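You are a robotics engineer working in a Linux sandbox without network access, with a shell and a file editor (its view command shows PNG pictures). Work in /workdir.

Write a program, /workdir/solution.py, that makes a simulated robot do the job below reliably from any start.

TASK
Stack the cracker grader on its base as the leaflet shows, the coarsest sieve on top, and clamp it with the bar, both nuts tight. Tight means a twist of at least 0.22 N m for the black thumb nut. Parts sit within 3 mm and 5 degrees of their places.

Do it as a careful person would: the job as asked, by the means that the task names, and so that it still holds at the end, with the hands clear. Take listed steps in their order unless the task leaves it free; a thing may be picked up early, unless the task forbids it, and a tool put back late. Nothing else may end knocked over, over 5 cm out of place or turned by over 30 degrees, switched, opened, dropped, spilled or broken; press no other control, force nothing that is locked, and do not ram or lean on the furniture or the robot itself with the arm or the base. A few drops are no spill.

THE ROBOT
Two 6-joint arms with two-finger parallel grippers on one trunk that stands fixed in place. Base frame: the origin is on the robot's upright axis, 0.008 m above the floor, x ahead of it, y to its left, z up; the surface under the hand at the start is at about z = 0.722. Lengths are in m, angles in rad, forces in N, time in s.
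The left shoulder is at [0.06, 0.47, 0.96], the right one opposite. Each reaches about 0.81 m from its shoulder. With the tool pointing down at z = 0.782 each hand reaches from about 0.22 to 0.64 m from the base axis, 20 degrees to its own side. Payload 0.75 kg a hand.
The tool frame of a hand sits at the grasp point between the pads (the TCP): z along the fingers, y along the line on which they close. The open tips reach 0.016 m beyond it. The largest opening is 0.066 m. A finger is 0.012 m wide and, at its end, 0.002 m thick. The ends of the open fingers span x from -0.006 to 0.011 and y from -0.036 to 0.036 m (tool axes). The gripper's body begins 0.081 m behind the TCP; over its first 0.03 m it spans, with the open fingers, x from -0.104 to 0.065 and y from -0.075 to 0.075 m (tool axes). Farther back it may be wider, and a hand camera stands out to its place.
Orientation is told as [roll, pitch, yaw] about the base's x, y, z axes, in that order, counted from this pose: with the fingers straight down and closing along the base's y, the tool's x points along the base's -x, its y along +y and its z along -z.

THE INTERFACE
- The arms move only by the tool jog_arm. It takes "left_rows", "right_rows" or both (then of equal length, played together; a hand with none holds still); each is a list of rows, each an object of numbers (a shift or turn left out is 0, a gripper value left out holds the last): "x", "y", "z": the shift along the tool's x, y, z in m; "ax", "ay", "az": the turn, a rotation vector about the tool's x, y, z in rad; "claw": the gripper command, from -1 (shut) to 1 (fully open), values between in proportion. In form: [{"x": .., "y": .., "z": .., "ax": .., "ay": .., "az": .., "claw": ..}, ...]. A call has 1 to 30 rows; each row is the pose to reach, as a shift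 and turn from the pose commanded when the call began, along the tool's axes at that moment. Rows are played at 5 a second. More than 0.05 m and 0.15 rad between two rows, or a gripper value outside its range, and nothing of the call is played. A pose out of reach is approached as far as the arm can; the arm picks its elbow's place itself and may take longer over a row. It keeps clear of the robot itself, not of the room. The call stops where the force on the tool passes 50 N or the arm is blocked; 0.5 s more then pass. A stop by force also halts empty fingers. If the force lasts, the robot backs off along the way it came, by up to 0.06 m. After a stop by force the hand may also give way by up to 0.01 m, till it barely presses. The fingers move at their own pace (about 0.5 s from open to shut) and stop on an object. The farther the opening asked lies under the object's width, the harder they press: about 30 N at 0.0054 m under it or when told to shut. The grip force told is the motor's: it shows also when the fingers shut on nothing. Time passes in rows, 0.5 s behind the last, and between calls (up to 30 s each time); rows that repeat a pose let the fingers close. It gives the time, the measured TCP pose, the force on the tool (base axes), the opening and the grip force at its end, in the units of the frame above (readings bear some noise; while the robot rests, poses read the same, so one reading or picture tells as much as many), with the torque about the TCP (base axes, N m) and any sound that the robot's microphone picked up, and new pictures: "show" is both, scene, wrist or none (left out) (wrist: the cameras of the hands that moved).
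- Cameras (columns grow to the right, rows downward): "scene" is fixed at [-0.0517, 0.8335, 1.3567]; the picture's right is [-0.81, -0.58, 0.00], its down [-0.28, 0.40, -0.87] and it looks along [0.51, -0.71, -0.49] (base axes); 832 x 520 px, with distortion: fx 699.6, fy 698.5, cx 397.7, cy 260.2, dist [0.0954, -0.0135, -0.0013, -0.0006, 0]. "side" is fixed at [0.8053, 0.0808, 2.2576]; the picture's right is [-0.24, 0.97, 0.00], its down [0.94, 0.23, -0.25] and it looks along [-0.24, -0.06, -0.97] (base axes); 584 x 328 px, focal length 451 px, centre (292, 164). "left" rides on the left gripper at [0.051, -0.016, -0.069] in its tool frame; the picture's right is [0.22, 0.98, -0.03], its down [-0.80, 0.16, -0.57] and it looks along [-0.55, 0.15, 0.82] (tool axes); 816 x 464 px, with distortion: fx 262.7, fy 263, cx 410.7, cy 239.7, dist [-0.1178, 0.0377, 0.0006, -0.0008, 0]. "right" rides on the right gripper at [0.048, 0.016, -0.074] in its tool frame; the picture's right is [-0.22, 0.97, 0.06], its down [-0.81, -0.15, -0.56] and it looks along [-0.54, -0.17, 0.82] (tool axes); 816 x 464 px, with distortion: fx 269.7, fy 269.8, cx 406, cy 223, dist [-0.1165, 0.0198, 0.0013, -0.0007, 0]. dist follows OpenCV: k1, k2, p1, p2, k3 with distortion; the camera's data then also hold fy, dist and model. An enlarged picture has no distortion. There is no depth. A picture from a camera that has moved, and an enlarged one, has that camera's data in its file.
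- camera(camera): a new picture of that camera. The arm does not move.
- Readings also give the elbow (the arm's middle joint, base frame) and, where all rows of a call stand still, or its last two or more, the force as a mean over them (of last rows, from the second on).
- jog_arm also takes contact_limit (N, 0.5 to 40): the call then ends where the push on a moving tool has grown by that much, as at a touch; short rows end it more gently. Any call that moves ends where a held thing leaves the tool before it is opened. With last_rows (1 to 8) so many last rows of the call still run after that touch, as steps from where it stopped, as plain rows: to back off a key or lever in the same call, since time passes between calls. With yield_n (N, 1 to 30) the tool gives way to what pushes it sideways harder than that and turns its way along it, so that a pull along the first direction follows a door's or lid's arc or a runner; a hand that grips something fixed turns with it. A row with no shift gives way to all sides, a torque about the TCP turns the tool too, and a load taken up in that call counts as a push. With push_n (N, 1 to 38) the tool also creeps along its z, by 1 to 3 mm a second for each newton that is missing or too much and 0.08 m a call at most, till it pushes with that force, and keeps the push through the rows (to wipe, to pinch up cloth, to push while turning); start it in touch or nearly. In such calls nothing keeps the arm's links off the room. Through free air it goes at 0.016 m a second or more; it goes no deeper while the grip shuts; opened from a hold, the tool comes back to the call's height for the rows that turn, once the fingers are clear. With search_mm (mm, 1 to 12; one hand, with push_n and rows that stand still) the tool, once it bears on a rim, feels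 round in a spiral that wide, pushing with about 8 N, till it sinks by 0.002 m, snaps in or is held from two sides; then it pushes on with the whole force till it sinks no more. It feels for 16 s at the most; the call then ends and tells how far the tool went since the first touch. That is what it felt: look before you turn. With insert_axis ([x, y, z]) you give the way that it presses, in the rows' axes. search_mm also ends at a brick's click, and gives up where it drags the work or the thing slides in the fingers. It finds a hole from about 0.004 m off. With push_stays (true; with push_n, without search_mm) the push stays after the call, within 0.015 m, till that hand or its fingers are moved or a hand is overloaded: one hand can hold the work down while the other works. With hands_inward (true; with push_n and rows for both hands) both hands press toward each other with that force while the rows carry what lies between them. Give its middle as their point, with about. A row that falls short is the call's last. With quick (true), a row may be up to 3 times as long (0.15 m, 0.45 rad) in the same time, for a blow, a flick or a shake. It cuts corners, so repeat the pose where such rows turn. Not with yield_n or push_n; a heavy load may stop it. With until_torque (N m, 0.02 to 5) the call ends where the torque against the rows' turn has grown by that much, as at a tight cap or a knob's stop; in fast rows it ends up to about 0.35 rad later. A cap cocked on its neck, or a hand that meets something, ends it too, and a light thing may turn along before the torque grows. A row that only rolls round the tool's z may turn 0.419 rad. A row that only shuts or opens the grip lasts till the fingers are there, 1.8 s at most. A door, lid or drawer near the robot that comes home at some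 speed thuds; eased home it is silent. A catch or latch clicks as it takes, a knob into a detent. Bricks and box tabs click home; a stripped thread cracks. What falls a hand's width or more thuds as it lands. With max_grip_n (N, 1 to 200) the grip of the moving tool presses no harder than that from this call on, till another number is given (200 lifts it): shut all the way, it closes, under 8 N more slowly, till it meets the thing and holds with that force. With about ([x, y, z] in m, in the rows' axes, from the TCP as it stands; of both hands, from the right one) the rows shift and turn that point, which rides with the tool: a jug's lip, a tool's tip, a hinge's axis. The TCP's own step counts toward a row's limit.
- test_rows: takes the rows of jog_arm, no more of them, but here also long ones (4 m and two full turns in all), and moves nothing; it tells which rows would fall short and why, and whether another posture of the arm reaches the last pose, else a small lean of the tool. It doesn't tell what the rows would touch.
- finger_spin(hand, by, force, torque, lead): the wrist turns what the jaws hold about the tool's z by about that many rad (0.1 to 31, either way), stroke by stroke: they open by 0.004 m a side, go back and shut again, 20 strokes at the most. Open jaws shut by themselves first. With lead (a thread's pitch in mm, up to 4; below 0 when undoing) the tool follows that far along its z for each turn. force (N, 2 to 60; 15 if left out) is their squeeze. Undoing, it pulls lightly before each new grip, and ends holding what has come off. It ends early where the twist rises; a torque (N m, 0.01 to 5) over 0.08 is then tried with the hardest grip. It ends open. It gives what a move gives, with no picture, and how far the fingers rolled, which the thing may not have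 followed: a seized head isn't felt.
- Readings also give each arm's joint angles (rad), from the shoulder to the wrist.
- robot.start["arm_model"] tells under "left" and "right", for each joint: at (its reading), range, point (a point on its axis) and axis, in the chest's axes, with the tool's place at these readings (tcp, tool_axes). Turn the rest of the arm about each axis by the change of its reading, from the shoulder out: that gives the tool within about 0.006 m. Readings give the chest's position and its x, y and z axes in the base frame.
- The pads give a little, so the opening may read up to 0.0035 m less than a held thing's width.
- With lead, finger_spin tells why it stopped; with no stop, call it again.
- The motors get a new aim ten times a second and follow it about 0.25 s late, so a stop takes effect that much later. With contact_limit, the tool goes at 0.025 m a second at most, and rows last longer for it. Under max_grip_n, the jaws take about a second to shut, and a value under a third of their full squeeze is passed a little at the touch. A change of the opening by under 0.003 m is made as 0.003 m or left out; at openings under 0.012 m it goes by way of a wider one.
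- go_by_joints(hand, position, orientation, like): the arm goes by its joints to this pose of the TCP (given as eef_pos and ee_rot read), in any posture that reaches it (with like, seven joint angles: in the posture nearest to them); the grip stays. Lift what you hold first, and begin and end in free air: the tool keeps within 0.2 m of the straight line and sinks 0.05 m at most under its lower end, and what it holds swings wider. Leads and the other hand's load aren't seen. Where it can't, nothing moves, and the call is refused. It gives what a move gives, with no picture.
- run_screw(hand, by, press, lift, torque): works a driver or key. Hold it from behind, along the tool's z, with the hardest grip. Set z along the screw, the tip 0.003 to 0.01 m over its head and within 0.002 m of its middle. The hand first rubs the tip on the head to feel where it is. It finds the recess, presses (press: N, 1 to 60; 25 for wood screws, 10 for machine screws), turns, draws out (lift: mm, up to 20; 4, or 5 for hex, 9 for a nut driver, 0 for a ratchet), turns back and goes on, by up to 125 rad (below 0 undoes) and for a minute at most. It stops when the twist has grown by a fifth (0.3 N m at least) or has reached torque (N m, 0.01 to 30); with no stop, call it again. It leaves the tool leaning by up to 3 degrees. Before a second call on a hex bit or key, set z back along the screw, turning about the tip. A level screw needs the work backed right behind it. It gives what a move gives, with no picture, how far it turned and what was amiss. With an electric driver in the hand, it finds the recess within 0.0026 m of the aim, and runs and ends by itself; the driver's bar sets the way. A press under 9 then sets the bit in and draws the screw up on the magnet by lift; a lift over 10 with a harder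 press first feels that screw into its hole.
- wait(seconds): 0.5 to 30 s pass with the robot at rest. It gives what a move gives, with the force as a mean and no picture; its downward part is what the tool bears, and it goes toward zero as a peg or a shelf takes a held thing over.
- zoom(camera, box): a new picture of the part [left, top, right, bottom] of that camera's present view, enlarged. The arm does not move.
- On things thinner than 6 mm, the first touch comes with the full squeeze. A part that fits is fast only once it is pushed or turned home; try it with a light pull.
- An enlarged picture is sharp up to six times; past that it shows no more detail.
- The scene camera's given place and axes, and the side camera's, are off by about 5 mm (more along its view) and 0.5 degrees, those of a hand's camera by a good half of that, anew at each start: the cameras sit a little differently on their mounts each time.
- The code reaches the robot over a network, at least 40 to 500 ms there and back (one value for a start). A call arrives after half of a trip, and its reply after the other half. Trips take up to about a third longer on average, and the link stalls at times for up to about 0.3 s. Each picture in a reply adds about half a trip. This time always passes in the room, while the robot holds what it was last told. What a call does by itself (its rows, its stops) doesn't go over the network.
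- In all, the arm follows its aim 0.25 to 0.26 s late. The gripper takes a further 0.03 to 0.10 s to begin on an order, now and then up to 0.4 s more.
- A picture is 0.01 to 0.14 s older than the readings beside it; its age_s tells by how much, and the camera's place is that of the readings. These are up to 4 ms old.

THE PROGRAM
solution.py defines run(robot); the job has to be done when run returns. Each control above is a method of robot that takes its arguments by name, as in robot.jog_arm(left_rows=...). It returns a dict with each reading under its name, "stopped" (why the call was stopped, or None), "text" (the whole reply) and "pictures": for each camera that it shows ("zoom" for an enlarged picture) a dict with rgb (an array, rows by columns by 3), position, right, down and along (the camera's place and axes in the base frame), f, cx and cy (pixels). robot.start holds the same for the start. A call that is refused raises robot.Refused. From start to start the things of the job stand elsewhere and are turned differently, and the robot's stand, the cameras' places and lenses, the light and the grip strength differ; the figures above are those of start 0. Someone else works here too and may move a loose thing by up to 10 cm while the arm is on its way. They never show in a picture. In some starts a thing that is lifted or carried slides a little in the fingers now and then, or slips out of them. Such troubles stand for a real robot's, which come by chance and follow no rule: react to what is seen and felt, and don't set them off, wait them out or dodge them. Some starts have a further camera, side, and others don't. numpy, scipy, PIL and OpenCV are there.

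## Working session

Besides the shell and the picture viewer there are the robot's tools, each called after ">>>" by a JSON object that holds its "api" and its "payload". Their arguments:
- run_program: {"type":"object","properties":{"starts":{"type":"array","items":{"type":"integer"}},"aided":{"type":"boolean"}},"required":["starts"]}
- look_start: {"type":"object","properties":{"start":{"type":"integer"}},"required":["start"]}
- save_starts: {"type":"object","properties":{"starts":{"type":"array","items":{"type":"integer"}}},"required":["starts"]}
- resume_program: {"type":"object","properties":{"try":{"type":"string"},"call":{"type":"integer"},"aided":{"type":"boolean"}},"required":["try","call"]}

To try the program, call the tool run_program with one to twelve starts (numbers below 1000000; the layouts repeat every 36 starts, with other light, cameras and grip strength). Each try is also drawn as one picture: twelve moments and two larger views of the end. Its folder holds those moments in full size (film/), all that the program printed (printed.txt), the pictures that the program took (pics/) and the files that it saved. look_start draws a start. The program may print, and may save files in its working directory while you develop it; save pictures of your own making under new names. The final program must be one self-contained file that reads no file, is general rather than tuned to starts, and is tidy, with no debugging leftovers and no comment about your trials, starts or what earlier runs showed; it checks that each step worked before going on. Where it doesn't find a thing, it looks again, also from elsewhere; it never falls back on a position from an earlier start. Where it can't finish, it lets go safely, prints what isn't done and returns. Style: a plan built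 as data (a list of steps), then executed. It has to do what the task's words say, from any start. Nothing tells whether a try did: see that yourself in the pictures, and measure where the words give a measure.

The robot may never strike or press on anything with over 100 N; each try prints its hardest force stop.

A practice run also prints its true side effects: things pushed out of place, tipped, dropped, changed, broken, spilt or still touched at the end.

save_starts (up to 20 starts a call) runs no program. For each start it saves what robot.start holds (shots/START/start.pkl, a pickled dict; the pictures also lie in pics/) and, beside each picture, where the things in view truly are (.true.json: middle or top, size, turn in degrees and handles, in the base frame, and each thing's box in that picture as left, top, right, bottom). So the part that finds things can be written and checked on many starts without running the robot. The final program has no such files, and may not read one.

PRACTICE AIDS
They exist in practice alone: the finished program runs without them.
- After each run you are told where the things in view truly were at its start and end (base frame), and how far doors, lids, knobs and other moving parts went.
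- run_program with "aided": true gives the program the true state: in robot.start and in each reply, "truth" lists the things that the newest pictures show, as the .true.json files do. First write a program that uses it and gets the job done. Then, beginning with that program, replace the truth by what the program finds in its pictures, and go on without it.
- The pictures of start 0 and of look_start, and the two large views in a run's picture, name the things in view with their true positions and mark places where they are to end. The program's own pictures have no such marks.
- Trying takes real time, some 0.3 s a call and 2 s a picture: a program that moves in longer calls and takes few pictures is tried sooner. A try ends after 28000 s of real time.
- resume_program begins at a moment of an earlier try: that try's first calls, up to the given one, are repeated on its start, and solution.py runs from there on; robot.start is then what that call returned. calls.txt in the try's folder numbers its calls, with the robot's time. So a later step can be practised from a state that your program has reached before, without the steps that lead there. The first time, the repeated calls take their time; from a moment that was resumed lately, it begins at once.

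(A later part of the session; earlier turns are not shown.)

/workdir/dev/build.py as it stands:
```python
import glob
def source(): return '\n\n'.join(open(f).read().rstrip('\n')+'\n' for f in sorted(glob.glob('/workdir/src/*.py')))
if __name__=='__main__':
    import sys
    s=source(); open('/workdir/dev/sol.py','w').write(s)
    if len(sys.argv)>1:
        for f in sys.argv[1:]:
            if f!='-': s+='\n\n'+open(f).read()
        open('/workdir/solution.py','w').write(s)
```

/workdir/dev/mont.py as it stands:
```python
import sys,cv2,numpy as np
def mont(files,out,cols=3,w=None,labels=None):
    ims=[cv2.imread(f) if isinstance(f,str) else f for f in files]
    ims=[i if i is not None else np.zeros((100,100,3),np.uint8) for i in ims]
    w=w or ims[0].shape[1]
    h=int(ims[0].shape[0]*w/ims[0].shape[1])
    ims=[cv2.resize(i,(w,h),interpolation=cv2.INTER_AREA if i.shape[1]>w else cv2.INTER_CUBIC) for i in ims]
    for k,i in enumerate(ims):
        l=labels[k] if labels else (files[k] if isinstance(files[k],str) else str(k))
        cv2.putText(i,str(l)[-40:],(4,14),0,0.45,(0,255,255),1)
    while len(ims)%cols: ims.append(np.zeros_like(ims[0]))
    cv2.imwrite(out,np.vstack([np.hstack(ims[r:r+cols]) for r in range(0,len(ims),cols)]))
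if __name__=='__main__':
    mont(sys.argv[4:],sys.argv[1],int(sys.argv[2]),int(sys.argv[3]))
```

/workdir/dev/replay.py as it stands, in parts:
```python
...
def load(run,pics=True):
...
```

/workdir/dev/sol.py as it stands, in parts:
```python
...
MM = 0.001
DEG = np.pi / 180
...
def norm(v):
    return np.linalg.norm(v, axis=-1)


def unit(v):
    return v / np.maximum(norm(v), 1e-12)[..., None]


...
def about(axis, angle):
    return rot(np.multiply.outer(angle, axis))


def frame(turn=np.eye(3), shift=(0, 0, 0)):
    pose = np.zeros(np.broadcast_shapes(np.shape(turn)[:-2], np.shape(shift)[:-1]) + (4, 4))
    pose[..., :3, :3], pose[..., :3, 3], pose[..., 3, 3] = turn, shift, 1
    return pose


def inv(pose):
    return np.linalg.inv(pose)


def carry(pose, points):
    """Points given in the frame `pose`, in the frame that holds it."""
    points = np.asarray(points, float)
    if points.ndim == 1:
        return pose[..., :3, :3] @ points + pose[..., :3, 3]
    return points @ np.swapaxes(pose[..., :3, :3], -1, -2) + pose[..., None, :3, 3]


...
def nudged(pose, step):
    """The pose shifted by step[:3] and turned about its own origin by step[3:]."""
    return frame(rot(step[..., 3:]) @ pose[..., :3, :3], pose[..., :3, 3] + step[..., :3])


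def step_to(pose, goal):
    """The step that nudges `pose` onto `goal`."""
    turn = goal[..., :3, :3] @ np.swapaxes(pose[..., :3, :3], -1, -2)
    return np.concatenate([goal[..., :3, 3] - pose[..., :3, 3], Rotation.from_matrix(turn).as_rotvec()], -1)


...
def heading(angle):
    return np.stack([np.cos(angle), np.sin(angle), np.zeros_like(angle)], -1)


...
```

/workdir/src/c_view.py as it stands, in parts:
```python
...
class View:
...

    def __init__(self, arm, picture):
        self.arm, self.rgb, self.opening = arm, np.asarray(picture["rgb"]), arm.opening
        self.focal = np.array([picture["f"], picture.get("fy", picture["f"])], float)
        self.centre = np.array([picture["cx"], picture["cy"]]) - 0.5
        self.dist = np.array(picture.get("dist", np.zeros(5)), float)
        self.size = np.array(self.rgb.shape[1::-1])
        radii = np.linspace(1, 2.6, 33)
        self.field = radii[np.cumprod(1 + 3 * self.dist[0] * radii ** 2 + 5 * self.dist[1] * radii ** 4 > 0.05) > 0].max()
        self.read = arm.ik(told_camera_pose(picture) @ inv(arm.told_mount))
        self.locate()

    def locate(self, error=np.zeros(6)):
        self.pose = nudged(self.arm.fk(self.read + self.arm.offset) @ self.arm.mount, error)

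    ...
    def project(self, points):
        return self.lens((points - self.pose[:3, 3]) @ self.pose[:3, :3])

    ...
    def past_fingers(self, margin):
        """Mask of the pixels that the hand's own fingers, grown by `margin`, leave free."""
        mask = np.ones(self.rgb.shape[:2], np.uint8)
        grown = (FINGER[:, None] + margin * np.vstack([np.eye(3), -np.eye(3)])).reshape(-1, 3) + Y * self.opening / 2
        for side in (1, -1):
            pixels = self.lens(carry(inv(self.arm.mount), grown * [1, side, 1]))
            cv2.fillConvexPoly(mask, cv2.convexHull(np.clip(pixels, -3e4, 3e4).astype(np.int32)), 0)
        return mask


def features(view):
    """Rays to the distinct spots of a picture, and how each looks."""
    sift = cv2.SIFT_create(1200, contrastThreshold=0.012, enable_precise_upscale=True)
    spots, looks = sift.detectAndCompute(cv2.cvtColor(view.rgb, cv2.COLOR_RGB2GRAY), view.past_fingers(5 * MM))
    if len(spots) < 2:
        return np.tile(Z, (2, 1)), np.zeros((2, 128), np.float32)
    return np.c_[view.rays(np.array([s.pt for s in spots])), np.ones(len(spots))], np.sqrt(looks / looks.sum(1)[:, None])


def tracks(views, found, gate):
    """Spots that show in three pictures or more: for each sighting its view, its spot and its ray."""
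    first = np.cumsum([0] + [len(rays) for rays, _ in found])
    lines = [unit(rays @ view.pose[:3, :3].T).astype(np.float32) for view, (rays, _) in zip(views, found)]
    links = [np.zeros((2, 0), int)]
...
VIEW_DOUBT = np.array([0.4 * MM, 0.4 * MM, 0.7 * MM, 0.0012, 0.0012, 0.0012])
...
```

View /workdir/dev/m1.png

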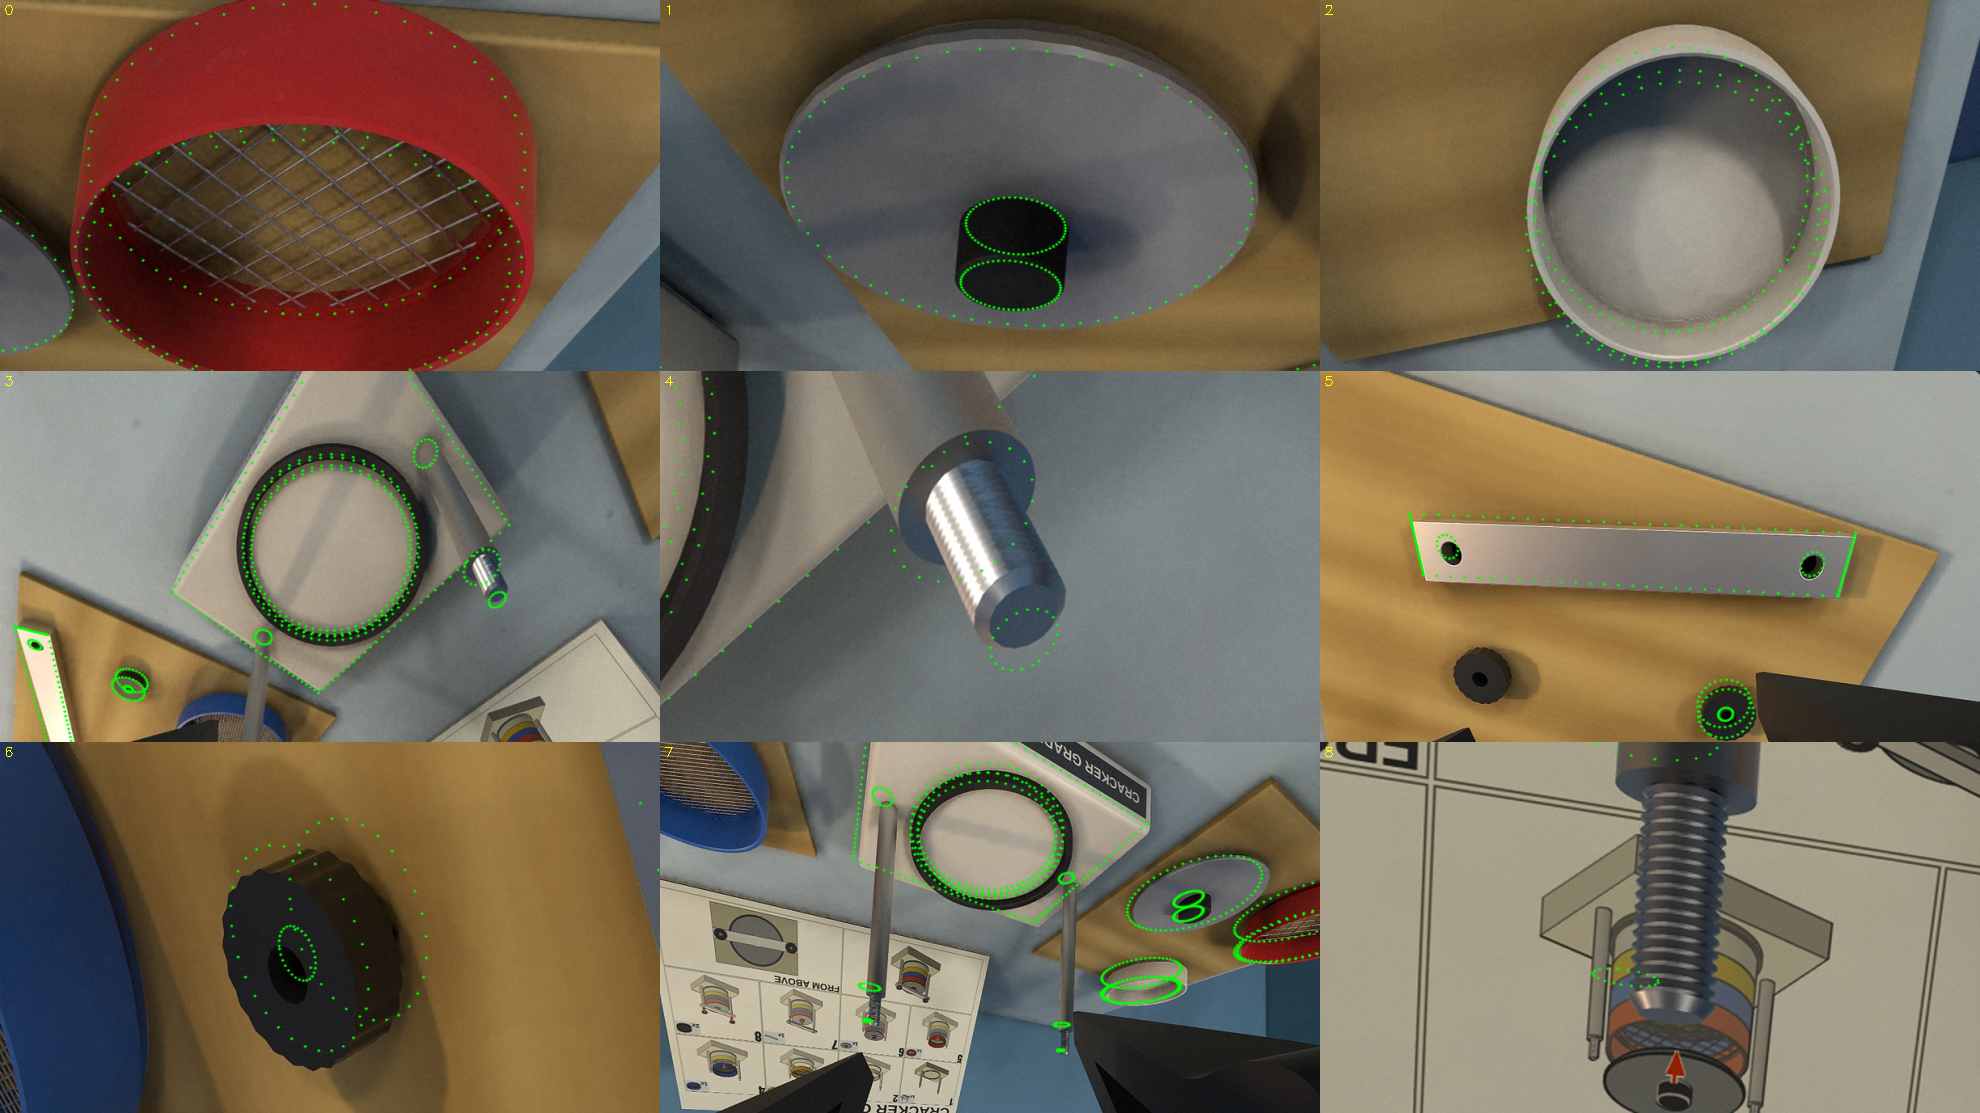

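```bash
cd /workdir; cat > src/d_shapes.py <<'E'
# ---------------------------------------------------------------- the parts' shapes

class Shape:
    """A part at nominal size, in mm, upright with the middle of its foot at the origin.

    Solids: tubes (x, inner radius, outer radius, foot, top) and boxes (half length, half width, foot, top).
    Edges that show: circles (x, radius, z), sides of cylinders (x, radius, foot, top), and level
    rectangles (half length, half width, z).
    """

    def __init__(self, tubes=(), boxes=(), circles=(), sides=(), rectangles=()):
        self.tubes, self.boxes, self.circles, self.sides, self.rectangles = (
            MM * np.array(rows, float).reshape(-1, width)
            for rows, width in zip((tubes, boxes, circles, sides, rectangles), (5, 4, 3, 4, 3)))
        self.height = max(np.r_[self.tubes[:, 4], self.boxes[:, 3]])
        self.radius = max(np.r_[self.tubes[:, 2], norm(self.boxes[:, :2])])
        self.round = not len(self.boxes)

    def edges(self, eye):
        """Points on the edges as seen from `eye`, and the edges' directions there."""
        points, directions = [], []

        def line(a, b):
            along = (np.arange(count := int(norm(b - a) / 0.007) + 4) + 1) / (count + 1)
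            points.append(a + along[:, None] * (b - a))
            directions.append(np.tile(unit(b - a), (count, 1)))

        for x, radius, z in self.circles:
            angles = np.linspace(0, 2 * np.pi, int(14 + 750 * radius), endpoint=False)
            points.append(radius * heading(angles) + [x, 0, z])
            directions.append(heading(angles + np.pi / 2))
        for x, radius, foot, top in self.sides:
            for way in (1, -1):
                angle = np.arctan2(eye[1], eye[0] - x) + way * np.arccos(min(1, radius / norm(eye[:2] - [x, 0])))
                line(*(radius * heading(angle) + [[x, 0, foot], [x, 0, top]]))
        for corner in self.rectangles:
            corners = corner * np.array([(1, 1, 1), (-1, 1, 1), (-1, -1, 1), (1, -1, 1), (1, 1, 1)])
            for a, b in zip(corners, corners[1:]):
                line(a, b)
        return np.vstack(points), np.vstack(directions)

    def hides(self, eye, points, grown):
        """Whether the solids, grown by that much, lie between the eye and each point."""
        ray = eye - points + 1e-9
        hidden = np.zeros(len(points), bool)

        def between(axes, low, high):
            a, b = (low - grown - points[:, axes]) / ray[:, axes], (high + grown - points[:, axes]) / ray[:, axes]
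            return np.maximum(np.minimum(a, b).max(1), 0), np.minimum(np.maximum(a, b).min(1), 1)

        for x, inner, outer, foot, top in self.tubes:
            enter, leave = between([2], foot, top)
            start = points[:, :2] - [x, 0]
            closest = np.clip(-np.sum(start * ray[:, :2], 1) / norm(ray[:, :2]) ** 2, enter, leave)
            radii = norm(start + np.array([enter, leave, closest])[..., None] * ray[:, :2])
            hidden |= (enter < leave) & (radii[2] < outer + grown) & (radii.max(0) > inner - grown)
        for length, width, foot, top in self.boxes:
            enter, leave = between([0, 1, 2], np.array([-length, -width, foot]), np.array([length, width, top]))
            hidden |= enter < leave
        return hidden

    def distance(self, points):
        """Signed distance from points to the solids."""
        def outside(*excess):
            return np.sqrt(sum(np.maximum(e, 0) ** 2 for e in excess)) + np.minimum(np.max(excess, 0), 0)

        x, y, z = np.moveaxis(points, -1, 0)
        found = [outside(abs(x) - length, abs(y) - width, np.maximum(foot - z, z - top))
                 for length, width, foot, top in self.boxes]
        for middle, inner, outer, foot, top in self.tubes:
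            radius = np.hypot(x - middle, y)
            found.append(outside(np.maximum(radius - outer, (inner or -1) - radius), np.maximum(foot - z, z - top)))
        return np.min(found, 0)


def on_posts(*rows):
    return [(x,) + row for x in (POST, -POST) for row in rows]


POST = 85.0
BASE = Shape(tubes=[(0, 60, 66, 40, 46)] + on_posts((0, 7, 40, 185), (0, 4, 185, 206)), boxes=[(100, 75, 0, 40)],
             circles=[(0, 60, 40), (0, 60, 46), (0, 66, 40), (0, 66, 46)] + on_posts((7, 185), (2.8, 206)),
             sides=on_posts((7, 44, 185)), rectangles=[(99, 74, 39.9)])
WALL = dict(circles=[(0, 62.5, 35), (0, 60, 35), (0, 62.5, 5)], sides=[(0, 62.5, 5, 35)])
SIEVE = Shape(tubes=[(0, 60, 62.5, 5, 35), (0, 56, 59, 0, 5)], **WALL)
PAN = Shape(tubes=[(0, 60, 62.5, 5, 35), (0, 0, 59, 0, 5)], **WALL)
LID = Shape(tubes=[(0, 0, 59, 0, 5), (0, 0, 62.5, 5, 8), (0, 0, 15, 8, 26)],
            circles=[(0, 62.5, 5), (0, 62.5, 8), (0, 15, 8), (0, 15, 26)], sides=[(0, 15, 8, 26)])
BAR = Shape(boxes=[(100, 13, 0, 12)], circles=on_posts((5, 12)), rectangles=[(100, 13, 12), (100, 13, 0)])
NUT = Shape(tubes=[(0, 4, 14.7, 0, 13)], circles=[(0, 14.7, 0), (0, 14.7, 13), (0, 4, 13)], sides=[(0, 14.7, 0, 13)])


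class Thing:
    """A part of the grader and where it is believed to be."""

    def __init__(self, name, shape, pose=None, scale=1.0):
        self.name, self.shape, self.pose, self.scale = name, shape, pose, scale

    @property
    def place(self):
        return self.pose[:3, 3]

    @property
    def height(self):
        return self.shape.height * self.scale

    @property
    def radius(self):
        return self.shape.radius * self.scale

    def local(self, points):
        return (points - self.place) @ self.pose[:3, :3] / self.scale

    def at(self, points):
        """Points of the nominal shape, in mm, in the base frame."""
        return carry(self.pose, np.asarray(points) * MM * self.scale)

    def edges(self, eye):
        points, directions = self.shape.edges(self.local(eye))
        return self.at(points / MM), directions @ self.pose[:3, :3].T

    def distance(self, points):
        return self.shape.distance(self.local(points)) * self.scale


def hidden_by(things, balls, eye, points, own=None):
    """Which points the things, or the balls of the arms, hide from the eye."""
    hidden = np.zeros(len(points), bool)
    for thing in things:
        ends = points if thing is own else points + 4 * MM * unit(eye - points)
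        hidden |= thing.shape.hides(thing.local(eye), thing.local(ends), (-0.3 if thing is own else 0.5) * MM)
    for centres, radii in balls:
        lines = unit(points - eye)
        along = np.clip(lines @ (centres - eye).T, 0, norm(points - eye)[:, None] - 3 * MM)
        hidden |= (norm(eye + along[..., None] * lines[:, None] - centres) < 1.15 * radii + MM).any(1)
    return hidden
E
cat > src/e_fit.py <<'E'
# ---------------------------------------------------------------- fitting shapes to pictures

class Scan:
    """A picture's contrast on short lines across the edges of a thing, where it is believed to be.

    `strength[i, j]` is for point i, at `(j - STEPS) * step` across its edge, measured at the thing.
    """
    STEPS = 20

    def __init__(self, view, thing, things, reach):
        self.view, self.thing = view, thing
        eye = view.pose[:3, 3]
        points, directions = thing.edges(eye)
        self.total = len(points)
        shown = view.shows(points) & ~hidden_by(things, view.balls, eye, points, thing)
        self.points, directions = points[shown], directions[shown]
        self.normals = unit(np.cross(self.points - eye, directions))
        if len(self.points) < 6:
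            self.points = self.points[:0]
            return
        pixels = view.project(self.points)
        along = unit(view.project(self.points + 1e-4 * directions) - pixels)
        across = along[:, ::-1] * [1, -1]
        across = across * np.sum(across * (view.project(self.points + 1e-4 * self.normals) - pixels), 1)[:, None] / 1e-4
        self.pixel = 1 / np.median(norm(across))
        self.step = max(reach / self.STEPS, self.pixel / 2)
        blur = max(0.7, 0.7 * self.step / self.pixel)
        spots = (pixels[:, None] + across[:, None] * self.step * np.arange(-self.STEPS - 1, self.STEPS + 2)[:, None])
        picture = view.blurred(round(blur, 1))
        colours = np.mean([cv2.remap(picture, (spots + 2 * blur * k * along[:, None]).astype(np.float32), None,
                                     cv2.INTER_LINEAR, borderMode=cv2.BORDER_REPLICATE) for k in range(-2, 3)], 0)
        change = norm(colours[:, 2:] - colours[:, :-2]) * np.hypot(blur, 0.9) * self.pixel / self.step
        self.contrast = change / np.sqrt(0.3 + colours[:, 1:-1].mean(2) / 150)
        self.strength = self.contrast ** 2 / (self.contrast ** 2 + 12 * self.contrast + 40)

    def slope(self, origin):
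        """How the points move across their edges with a shift, and a turn about `origin`."""
        return np.hstack([self.normals, np.cross(self.points - origin, self.normals)])

    def peaks(self):
        """For each point the places of its five sharpest edges, and their strengths."""
        before, here, after = self.contrast[:, :-2], self.contrast[:, 1:-1], self.contrast[:, 2:]
        strength = self.strength[:, 1:-1] * (here >= before) * (here > after)
        between = np.clip(0.5 * (after - before) / np.maximum(2 * here - before - after, 1e-6), -0.5, 0.5)
        best = np.argsort(-strength, 1)[:, :5]
        return (best + 1 - self.STEPS + np.take_along_axis(between, best, 1)) * self.step, np.take_along_axis(strength, best, 1)


def scans_of(thing, views, things, reach):
    things = things if thing in things else things + [thing]
    return [scan for view in views if len((scan := Scan(view, thing, things, reach)).points)]


def search(thing, doubt, views, things):
    """Move a thing to the pose, within about twice `doubt`, at which its edges meet the most contrast."""
    random = np.random.default_rng(0)
    reach = 2.2 * np.hypot(max(doubt[:3]), max(doubt[3:6]) * max(thing.radius, thing.height)) + 1.5 * MM
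    scans = scans_of(thing, views, things, reach)
    best = np.zeros((1, 6))
    for spread in (1.0, 0.4, 0.16, 0.06):
        tried = best[random.integers(len(best), size=1200)] + spread * random.normal(size=(1200, 6)) * (doubt[:6] > 0)
        tried = np.vstack([best, tried])
        score = -0.006 * norm(tried) ** 2 * sum(len(scan.points) for scan in scans)
        for scan in scans:
            width = max(0.1 * reach * spread, 0.35 * MM) / scan.step
            table = ndimage.gaussian_filter1d(ndimage.maximum_filter1d(scan.strength, 2 * int(width) + 1), width)
            table = np.pad(table - table.mean(1, keepdims=True), ((0, 0), (1, 1)))
            column = (tried * doubt[:6]) @ scan.slope(thing.place).T / scan.step + scan.STEPS + 1.5
            score += table[np.arange(len(table)), np.clip(column, 0, table.shape[1] - 1).astype(int)].sum(1)
        best = tried[np.argsort(-score)[:25]]
    if scans:
        thing.pose = nudged(thing.pose, best[0] * doubt[:6])


def refine(doubts, views, things, view_doubt=VIEW_DOUBT, widths=(1.0 * MM, 0.5 * MM, 0.25 * MM)):
    """Fit the poses of some things and of the cameras to the edges in the pictures.

    `doubts` gives for each thing how far it may shift, turn and grow. Sets each thing's `match`, the
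    share of its visible edges that were found, `shown`, the share that was visible, and `doubt`.
    """
    movers = list(doubts)
    spans = np.concatenate([doubts[thing] for thing in movers] + [view_doubt] * len(views))
    state = np.zeros(len(spans))
    starts = [(thing.pose, thing.scale) for thing in movers]
    for width in widths:
        rows = []
        for index, thing in enumerate(movers):
            for scan in scans_of(thing, views, things, 4 * width):
                slope = np.zeros((len(scan.points), len(state)))
                slope[:, 7 * index:][:, :7] = np.c_[scan.slope(thing.place), np.sum(scan.normals * (scan.points - thing.place), 1)]
                slope[:, 7 * len(movers) + 6 * views.index(scan.view):][:, :6] = -scan.slope(scan.view.pose[:3, 3])
                rows.append((slope * spans, *scan.peaks(), np.tile([index, scan.pixel, 1 / scan.total], (len(slope), 1))))
        if not rows:
            for thing in movers:
                thing.match, thing.shown, thing.doubt = 0, 0, doubts[thing]
            return
        slope, places, strength, notes = map(np.vstack, zip(*rows))
        owner, pixel, share = notes.T
        places = places + (slope @ state)[:, None]
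        for looser in (1.6, 1.3, 1, 1, 1, 1):
            miss = places - (slope @ state)[:, None]
            pull = strength * np.exp(-0.5 * (miss / (looser * np.hypot(width, 0.8 * pixel))[:, None]) ** 2)
            weight = pull.max(1) / (0.8 * pixel + 0.3 * MM) ** 2
            miss = np.sum(miss * pull ** 2, 1) / (np.sum(pull ** 2, 1) + 1e-12)
            spread = inv(slope.T @ (slope * weight[:, None]) + np.eye(len(state)))
            state = state + spread @ (slope.T @ (weight * miss) - state)
        change, left = state * spans, np.sqrt(np.diag(spread)) * spans
        for index, (thing, (pose, scale)) in enumerate(zip(movers, starts)):
            thing.pose, thing.scale = nudged(pose, change[7 * index:][:6]), scale * (1 + change[7 * index + 6])
            thing.match = np.minimum(1, pull.max(1)[owner == index] / 0.4).sum() / max(1, np.sum(owner == index))
            thing.shown, thing.doubt = share[owner == index].sum(), left[7 * index:][:7]
        for view, error in zip(views, change[7 * len(movers):].reshape(-1, 6)):
            view.locate(error)


def doubt_of(aside=0.0, up=0.0, tilt=0.0, turn=0.0, size=0.0):
    return np.array([aside, aside, up, tilt, tilt, turn, size])
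E
python3 - <<'E'
p='/workdir/src/c_view.py'; s=open(p).read()
s=s.replace('''    def __init__(self, arm, picture):
        self.arm, self.rgb, self.opening = arm, np.asarray(picture["rgb"]), arm.opening
''','''    def __init__(self, arm, picture, balls=()):
        self.arm, self.rgb, self.opening, self.balls = arm, np.asarray(picture["rgb"]), arm.opening, balls
''')
s=s.replace('''        return mask

''','''        return mask

    def shows(self, points):
        """Which points lie in the picture, clear of the hand's own fingers."""
        pixels = np.round(self.project(points)).astype(int)
        inside = np.all((pixels > 3) & (pixels < self.size - 4), -1) & ((points - self.pose[:3, 3]) @ self.pose[:3, 2] > 0.02)
        return inside & (self.past_fingers(1.5 * MM)[pixels[..., 1] * inside, pixels[..., 0] * inside] > 0)

    def blurred(self, width):
        return cv2.GaussianBlur(self.rgb.astype(np.float32), (0, 0), width)

    def colours(self, points):
        pixels = self.project(points).astype(np.float32)
        return cv2.remap(self.blurred(0.6), pixels.reshape(len(pixels), -1, 2), None, cv2.INTER_LINEAR).reshape(points.shape)

''',1)
open(p,'w').write(s)
E
cat > dev/draw.py <<'E'
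from sol import *
def draw(v,ths,allth=None,crop=False,gamma=0.8):
    im=((v.rgb[...,::-1]/255.)**gamma*255).astype(np.uint8).copy();U=[]
    for t in ths:
        for sc in scans_of(t,[v],list(allth or ths),0.002):
            pl,stg=sc.peaks(); good=(stg*np.exp(-.5*(pl/np.hypot(.00025,.8*sc.pixel))**2)).max(1)>0.25
            U.append((v.project(sc.points),good))
    k=1;o=np.zeros(2)
    if crop and U:
        A=np.vstack([u for u,_ in U]);c=(A.min(0)+A.max(0))/2;k=min(4,*(v.size/(np.ptp(A,axis=0)+30)));o=v.size/2-k*c
        im=cv2.warpAffine(im,np.array([[k,0,o[0]],[0,k,o[1]]]),tuple(map(int,v.size)),flags=cv2.INTER_CUBIC)
    for us,good in U:
        for u,g in zip(us*k+o,good): cv2.circle(im,tuple(int(x*16) for x in u),22,(0,255,0) if g else (255,0,255),-1,cv2.LINE_AA,4)
    return im
E
python3 dev/build.py; cat > dev/t3.py <<'E'
import sys,time; sys.path.insert(0,'dev')
from sol import *
from replay import *
from mont import mont
from draw import draw
arms,views,Zs=pickle.load(open('dev/v008.pkl','rb'))
for v in views+Zs: v.balls=()
def T(n,sh,p,yaw=0): return Thing(n,sh,frame(about(Z,yaw*DEG),p),0.945)
th=[T('base',BASE,[.515,.011,.7215],-88),T('pan',PAN,[.645,.369,.7292]),T('red',SIEVE,[.446,.375,.7292]),T('blue',SIEVE,[.576,-.206,.7292]),T('yel',SIEVE,[.663,-.345,.7292]),T('lid',LID,[.492,.241,.7292]),T('bar',BAR,[.423,-.293,.7292],115),T('nut',NUT,[.466,-.213,.7292]),T('nut2',NUT,[.509,-.338,.7292])]
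N={t.name:t for t in th}
for t in th:
    p=t.pose;t0=time.time();d=doubt_of(.003,.002,0,0 if t.shape.round else .02)
    search(t,d,views,th);t1=time.time();refine({t:d},views,th)
    print(t.name,step_to(p,t.pose)*1000,round(t.match,2),round(t.shown,1),t.doubt*1000,round(t1-t0,1),round(time.time()-t1,1))
def profile(t,vs,cx,rr,zz):
    M=np.zeros((len(zz),len(rr)));a=np.linspace(0,6.283,120,endpoint=False)
    for v in vs:
        im=v.blurred(0.7);gx,gy=cv2.Sobel(im,-1,1,0)/8,cv2.Sobel(im,-1,0,1)/8
        for an in a:
            P=t.at(heading(an)*rr[None,:,None]+Z*zz[:,None,None]+[cx,0,0]); u=v.project(P); d=unit(v.project(P+1e-4*t.pose[:3,:3]@heading(an+np.pi/2))-u); u=u.astype(np.float32)
            g=norm(cv2.remap(gx,u,None,1)*d[...,1:]-cv2.remap(gy,u,None,1)*d[...,:1]); M+=g/(g+4)
    M=(M-np.percentile(M,20))/(M.max()-np.percentile(M,20)); im=cv2.applyColorMap((np.clip(M,0,1)**1.5*255).astype(np.uint8),cv2.COLORMAP_INFERNO)[::-1].copy()
    pk=np.argwhere((M==ndimage.maximum_filter(M,9))&(M>0.45)); print(t.name,[(round(float(rr[j]),1),round(float(zz[i]),1),round(float(M[i,j]),2)) for i,j in sorted(pk,key=lambda p:-M[p[0],p[1]])[:7]])
    return im
ims=[];pr=[]
for n,I in(('red',(0,1)),('lid',(2,3)),('pan',(4,)),('base',(5,7,11)),('bar',(9,)),('nut',(10,9))):
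    t=N[n]
    for i in I:
        p=t.pose;v=Zs[i];v.locate();d=doubt_of(.003,.003,0.005,0 if t.shape.round else .01)
        search(t,d,[v],th);refine({t:d},[v],th,VIEW_DOUBT*0);print(n,i,step_to(p,t.pose)*1000,round(t.match,2)); ims.append(draw(v,[t],th,True))
        v.pose=p@inv(t.pose)@v.pose;t.pose=p
    vs=[Zs[i] for i in I];A=lambda a,b:np.linspace(a,b,200)
    if n in('red','pan'): pr+=[profile(t,vs,0,A(50,66),A(-4,12)),profile(t,vs,0,A(50,66),A(24,40))]
    if n=='lid': pr+=[profile(t,vs,0,A(50,66),A(-4,12)),profile(t,vs,0,A(0,30),A(0,30))]
    if n=='base': pr+=[profile(t,vs,0,A(55,71),A(35,51))]
    if n=='nut': pr+=[profile(t,vs,0,A(0,20),A(-3,17))]
mont(ims[:9],'dev/m1.png',3,600); mont(pr,'dev/m2.png',4,300)
E
python3 dev/t3.py
```

```text
base [-1.21  2.77  4.37  0.    0.    8.66] 0.85 9.3 [0.17 0.17 0.25 0.   0.   0.92 0.  ] 0.4 0.6
pan [-6.1   4.2   5.45  0.    0.    0.  ] 0.95 7.3 [0.3  0.27 0.44 0.   0.   0.   0.  ] 0.1 0.3
red [-5.36  2.31  1.69  0.    0.    0.  ] 0.89 8.5 [0.21 0.23 0.37 0.   0.   0.   0.  ] 0.2 0.3
blue [1.29 3.5  0.95 0.   0.   0.  ] 0.93 8.6 [0.25 0.23 0.37 0.   0.   0.   0.  ] 0.1 0.3
yel [ 3.01  3.98 -0.17  0.    0.    0.  ] 0.96 7.9 [0.3  0.26 0.41 0.   0.   0.   0.  ] 0.2 0.3
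lid [-4.31  2.38  3.09  0.    0.    0.  ] 0.96 9.2 [0.2  0.21 0.36 0.   0.   0.   0.  ] 0.2 0.4
bar [1.96 1.31 0.27 0.   0.   9.4 ] 0.96 9.7 [0.21 0.25 0.39 0.   0.   1.   0.  ] 0.2 0.3
nut [1.01 2.13 0.71 0.   0.   0.  ] 0.93 9.7 [0.25 0.27 0.47 0.   0.   0.   0.  ] 0.1 0.3
nut2 [2.52 2.44 0.58 0.   0.   0.  ] 0.95 10.0 [0.26 0.27 0.5  0.   0.   0.   0.  ] 0.1 0.3
red 0 [-1.15 -1.95  1.67  1.27 -6.06 -0.  ] 0.92
red 1 [-0.79 -1.2   1.94 -1.05 -0.49 -0.  ] 0.98
red [(55.0, 0.7, 1.0), (56.1, -0.7, 0.9), (55.1, 7.3, 0.74), (56.5, -3.6, 0.69), (56.3, -3.0, 0.67), (55.4, 6.0, 0.64), (54.4, 5.1, 0.63)]
red [(62.3, 34.9, 1.0), (59.3, 34.1, 0.95), (60.3, 35.1, 0.88), (61.8, 36.3, 0.86), (62.9, 32.0, 0.71), (60.7, 33.2, 0.64), (58.8, 36.1, 0.56)]
lid 2 [ -0.22  -1.72   0.66  -0.77 -10.39   0.01] 0.83
lid 3 [-0.11 -0.68 -0.3  -2.63 -3.79  0.  ] 0.97
lid [(62.5, 8.0, 1.0), (61.5, 8.9, 0.74), (62.8, 6.3, 0.68)]
lid [(15.1, 24.0, 1.0), (15.1, 9.0, 0.69), (15.4, 11.5, 0.47)]
pan 4 [ 0.01 -0.72 -1.47  1.72 -0.92  0.  ] 0.95
pan [(62.2, 4.1, 1.0), (58.9, 9.4, 0.95), (59.2, 8.8, 0.95), (62.1, 2.4, 0.9), (62.5, 6.4, 0.9), (62.6, 6.9, 0.9), (61.9, 1.1, 0.88)]
pan [(62.6, 34.5, 1.0), (59.5, 33.5, 0.92), (60.3, 32.4, 0.91), (60.3, 37.8, 0.88), (60.5, 34.5, 0.85), (60.9, 37.3, 0.85), (62.1, 29.6, 0.56)]
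base 5 [-0.3  -0.79  2.15  7.07 -2.75 -4.1 ] 0.78
base 7 [-0.3  -0.17  0.4   9.56  0.39  3.39] 0.76
base 11 [ 1.18  1.59  1.81 -0.93  1.76 -1.04] 0.85
base [(58.5, 43.0, 1.0), (66.7, 47.5, 0.92), (60.0, 46.0, 0.81), (56.0, 44.4, 0.79), (59.7, 40.1, 0.77), (69.1, 43.4, 0.71), (70.0, 44.5, 0.69)]
bar 9 [-0.22  0.16 -1.49  1.5  -0.12 -0.87] 1.0
nut 10 [-0.84  0.15  1.59  1.5  -2.06  0.  ] 0.94
nut 9 [-0.62 -0.1   0.46  1.21 -1.48  0.  ] 0.94
nut [(4.3, 13.0, 1.0), (14.8, 13.0, 0.92), (0.0, 5.3, 0.54), (0.0, 16.3, 0.53), (0.0, 9.7, 0.52), (14.8, 3.1, 0.49), (16.6, 9.0, 0.48)]
```

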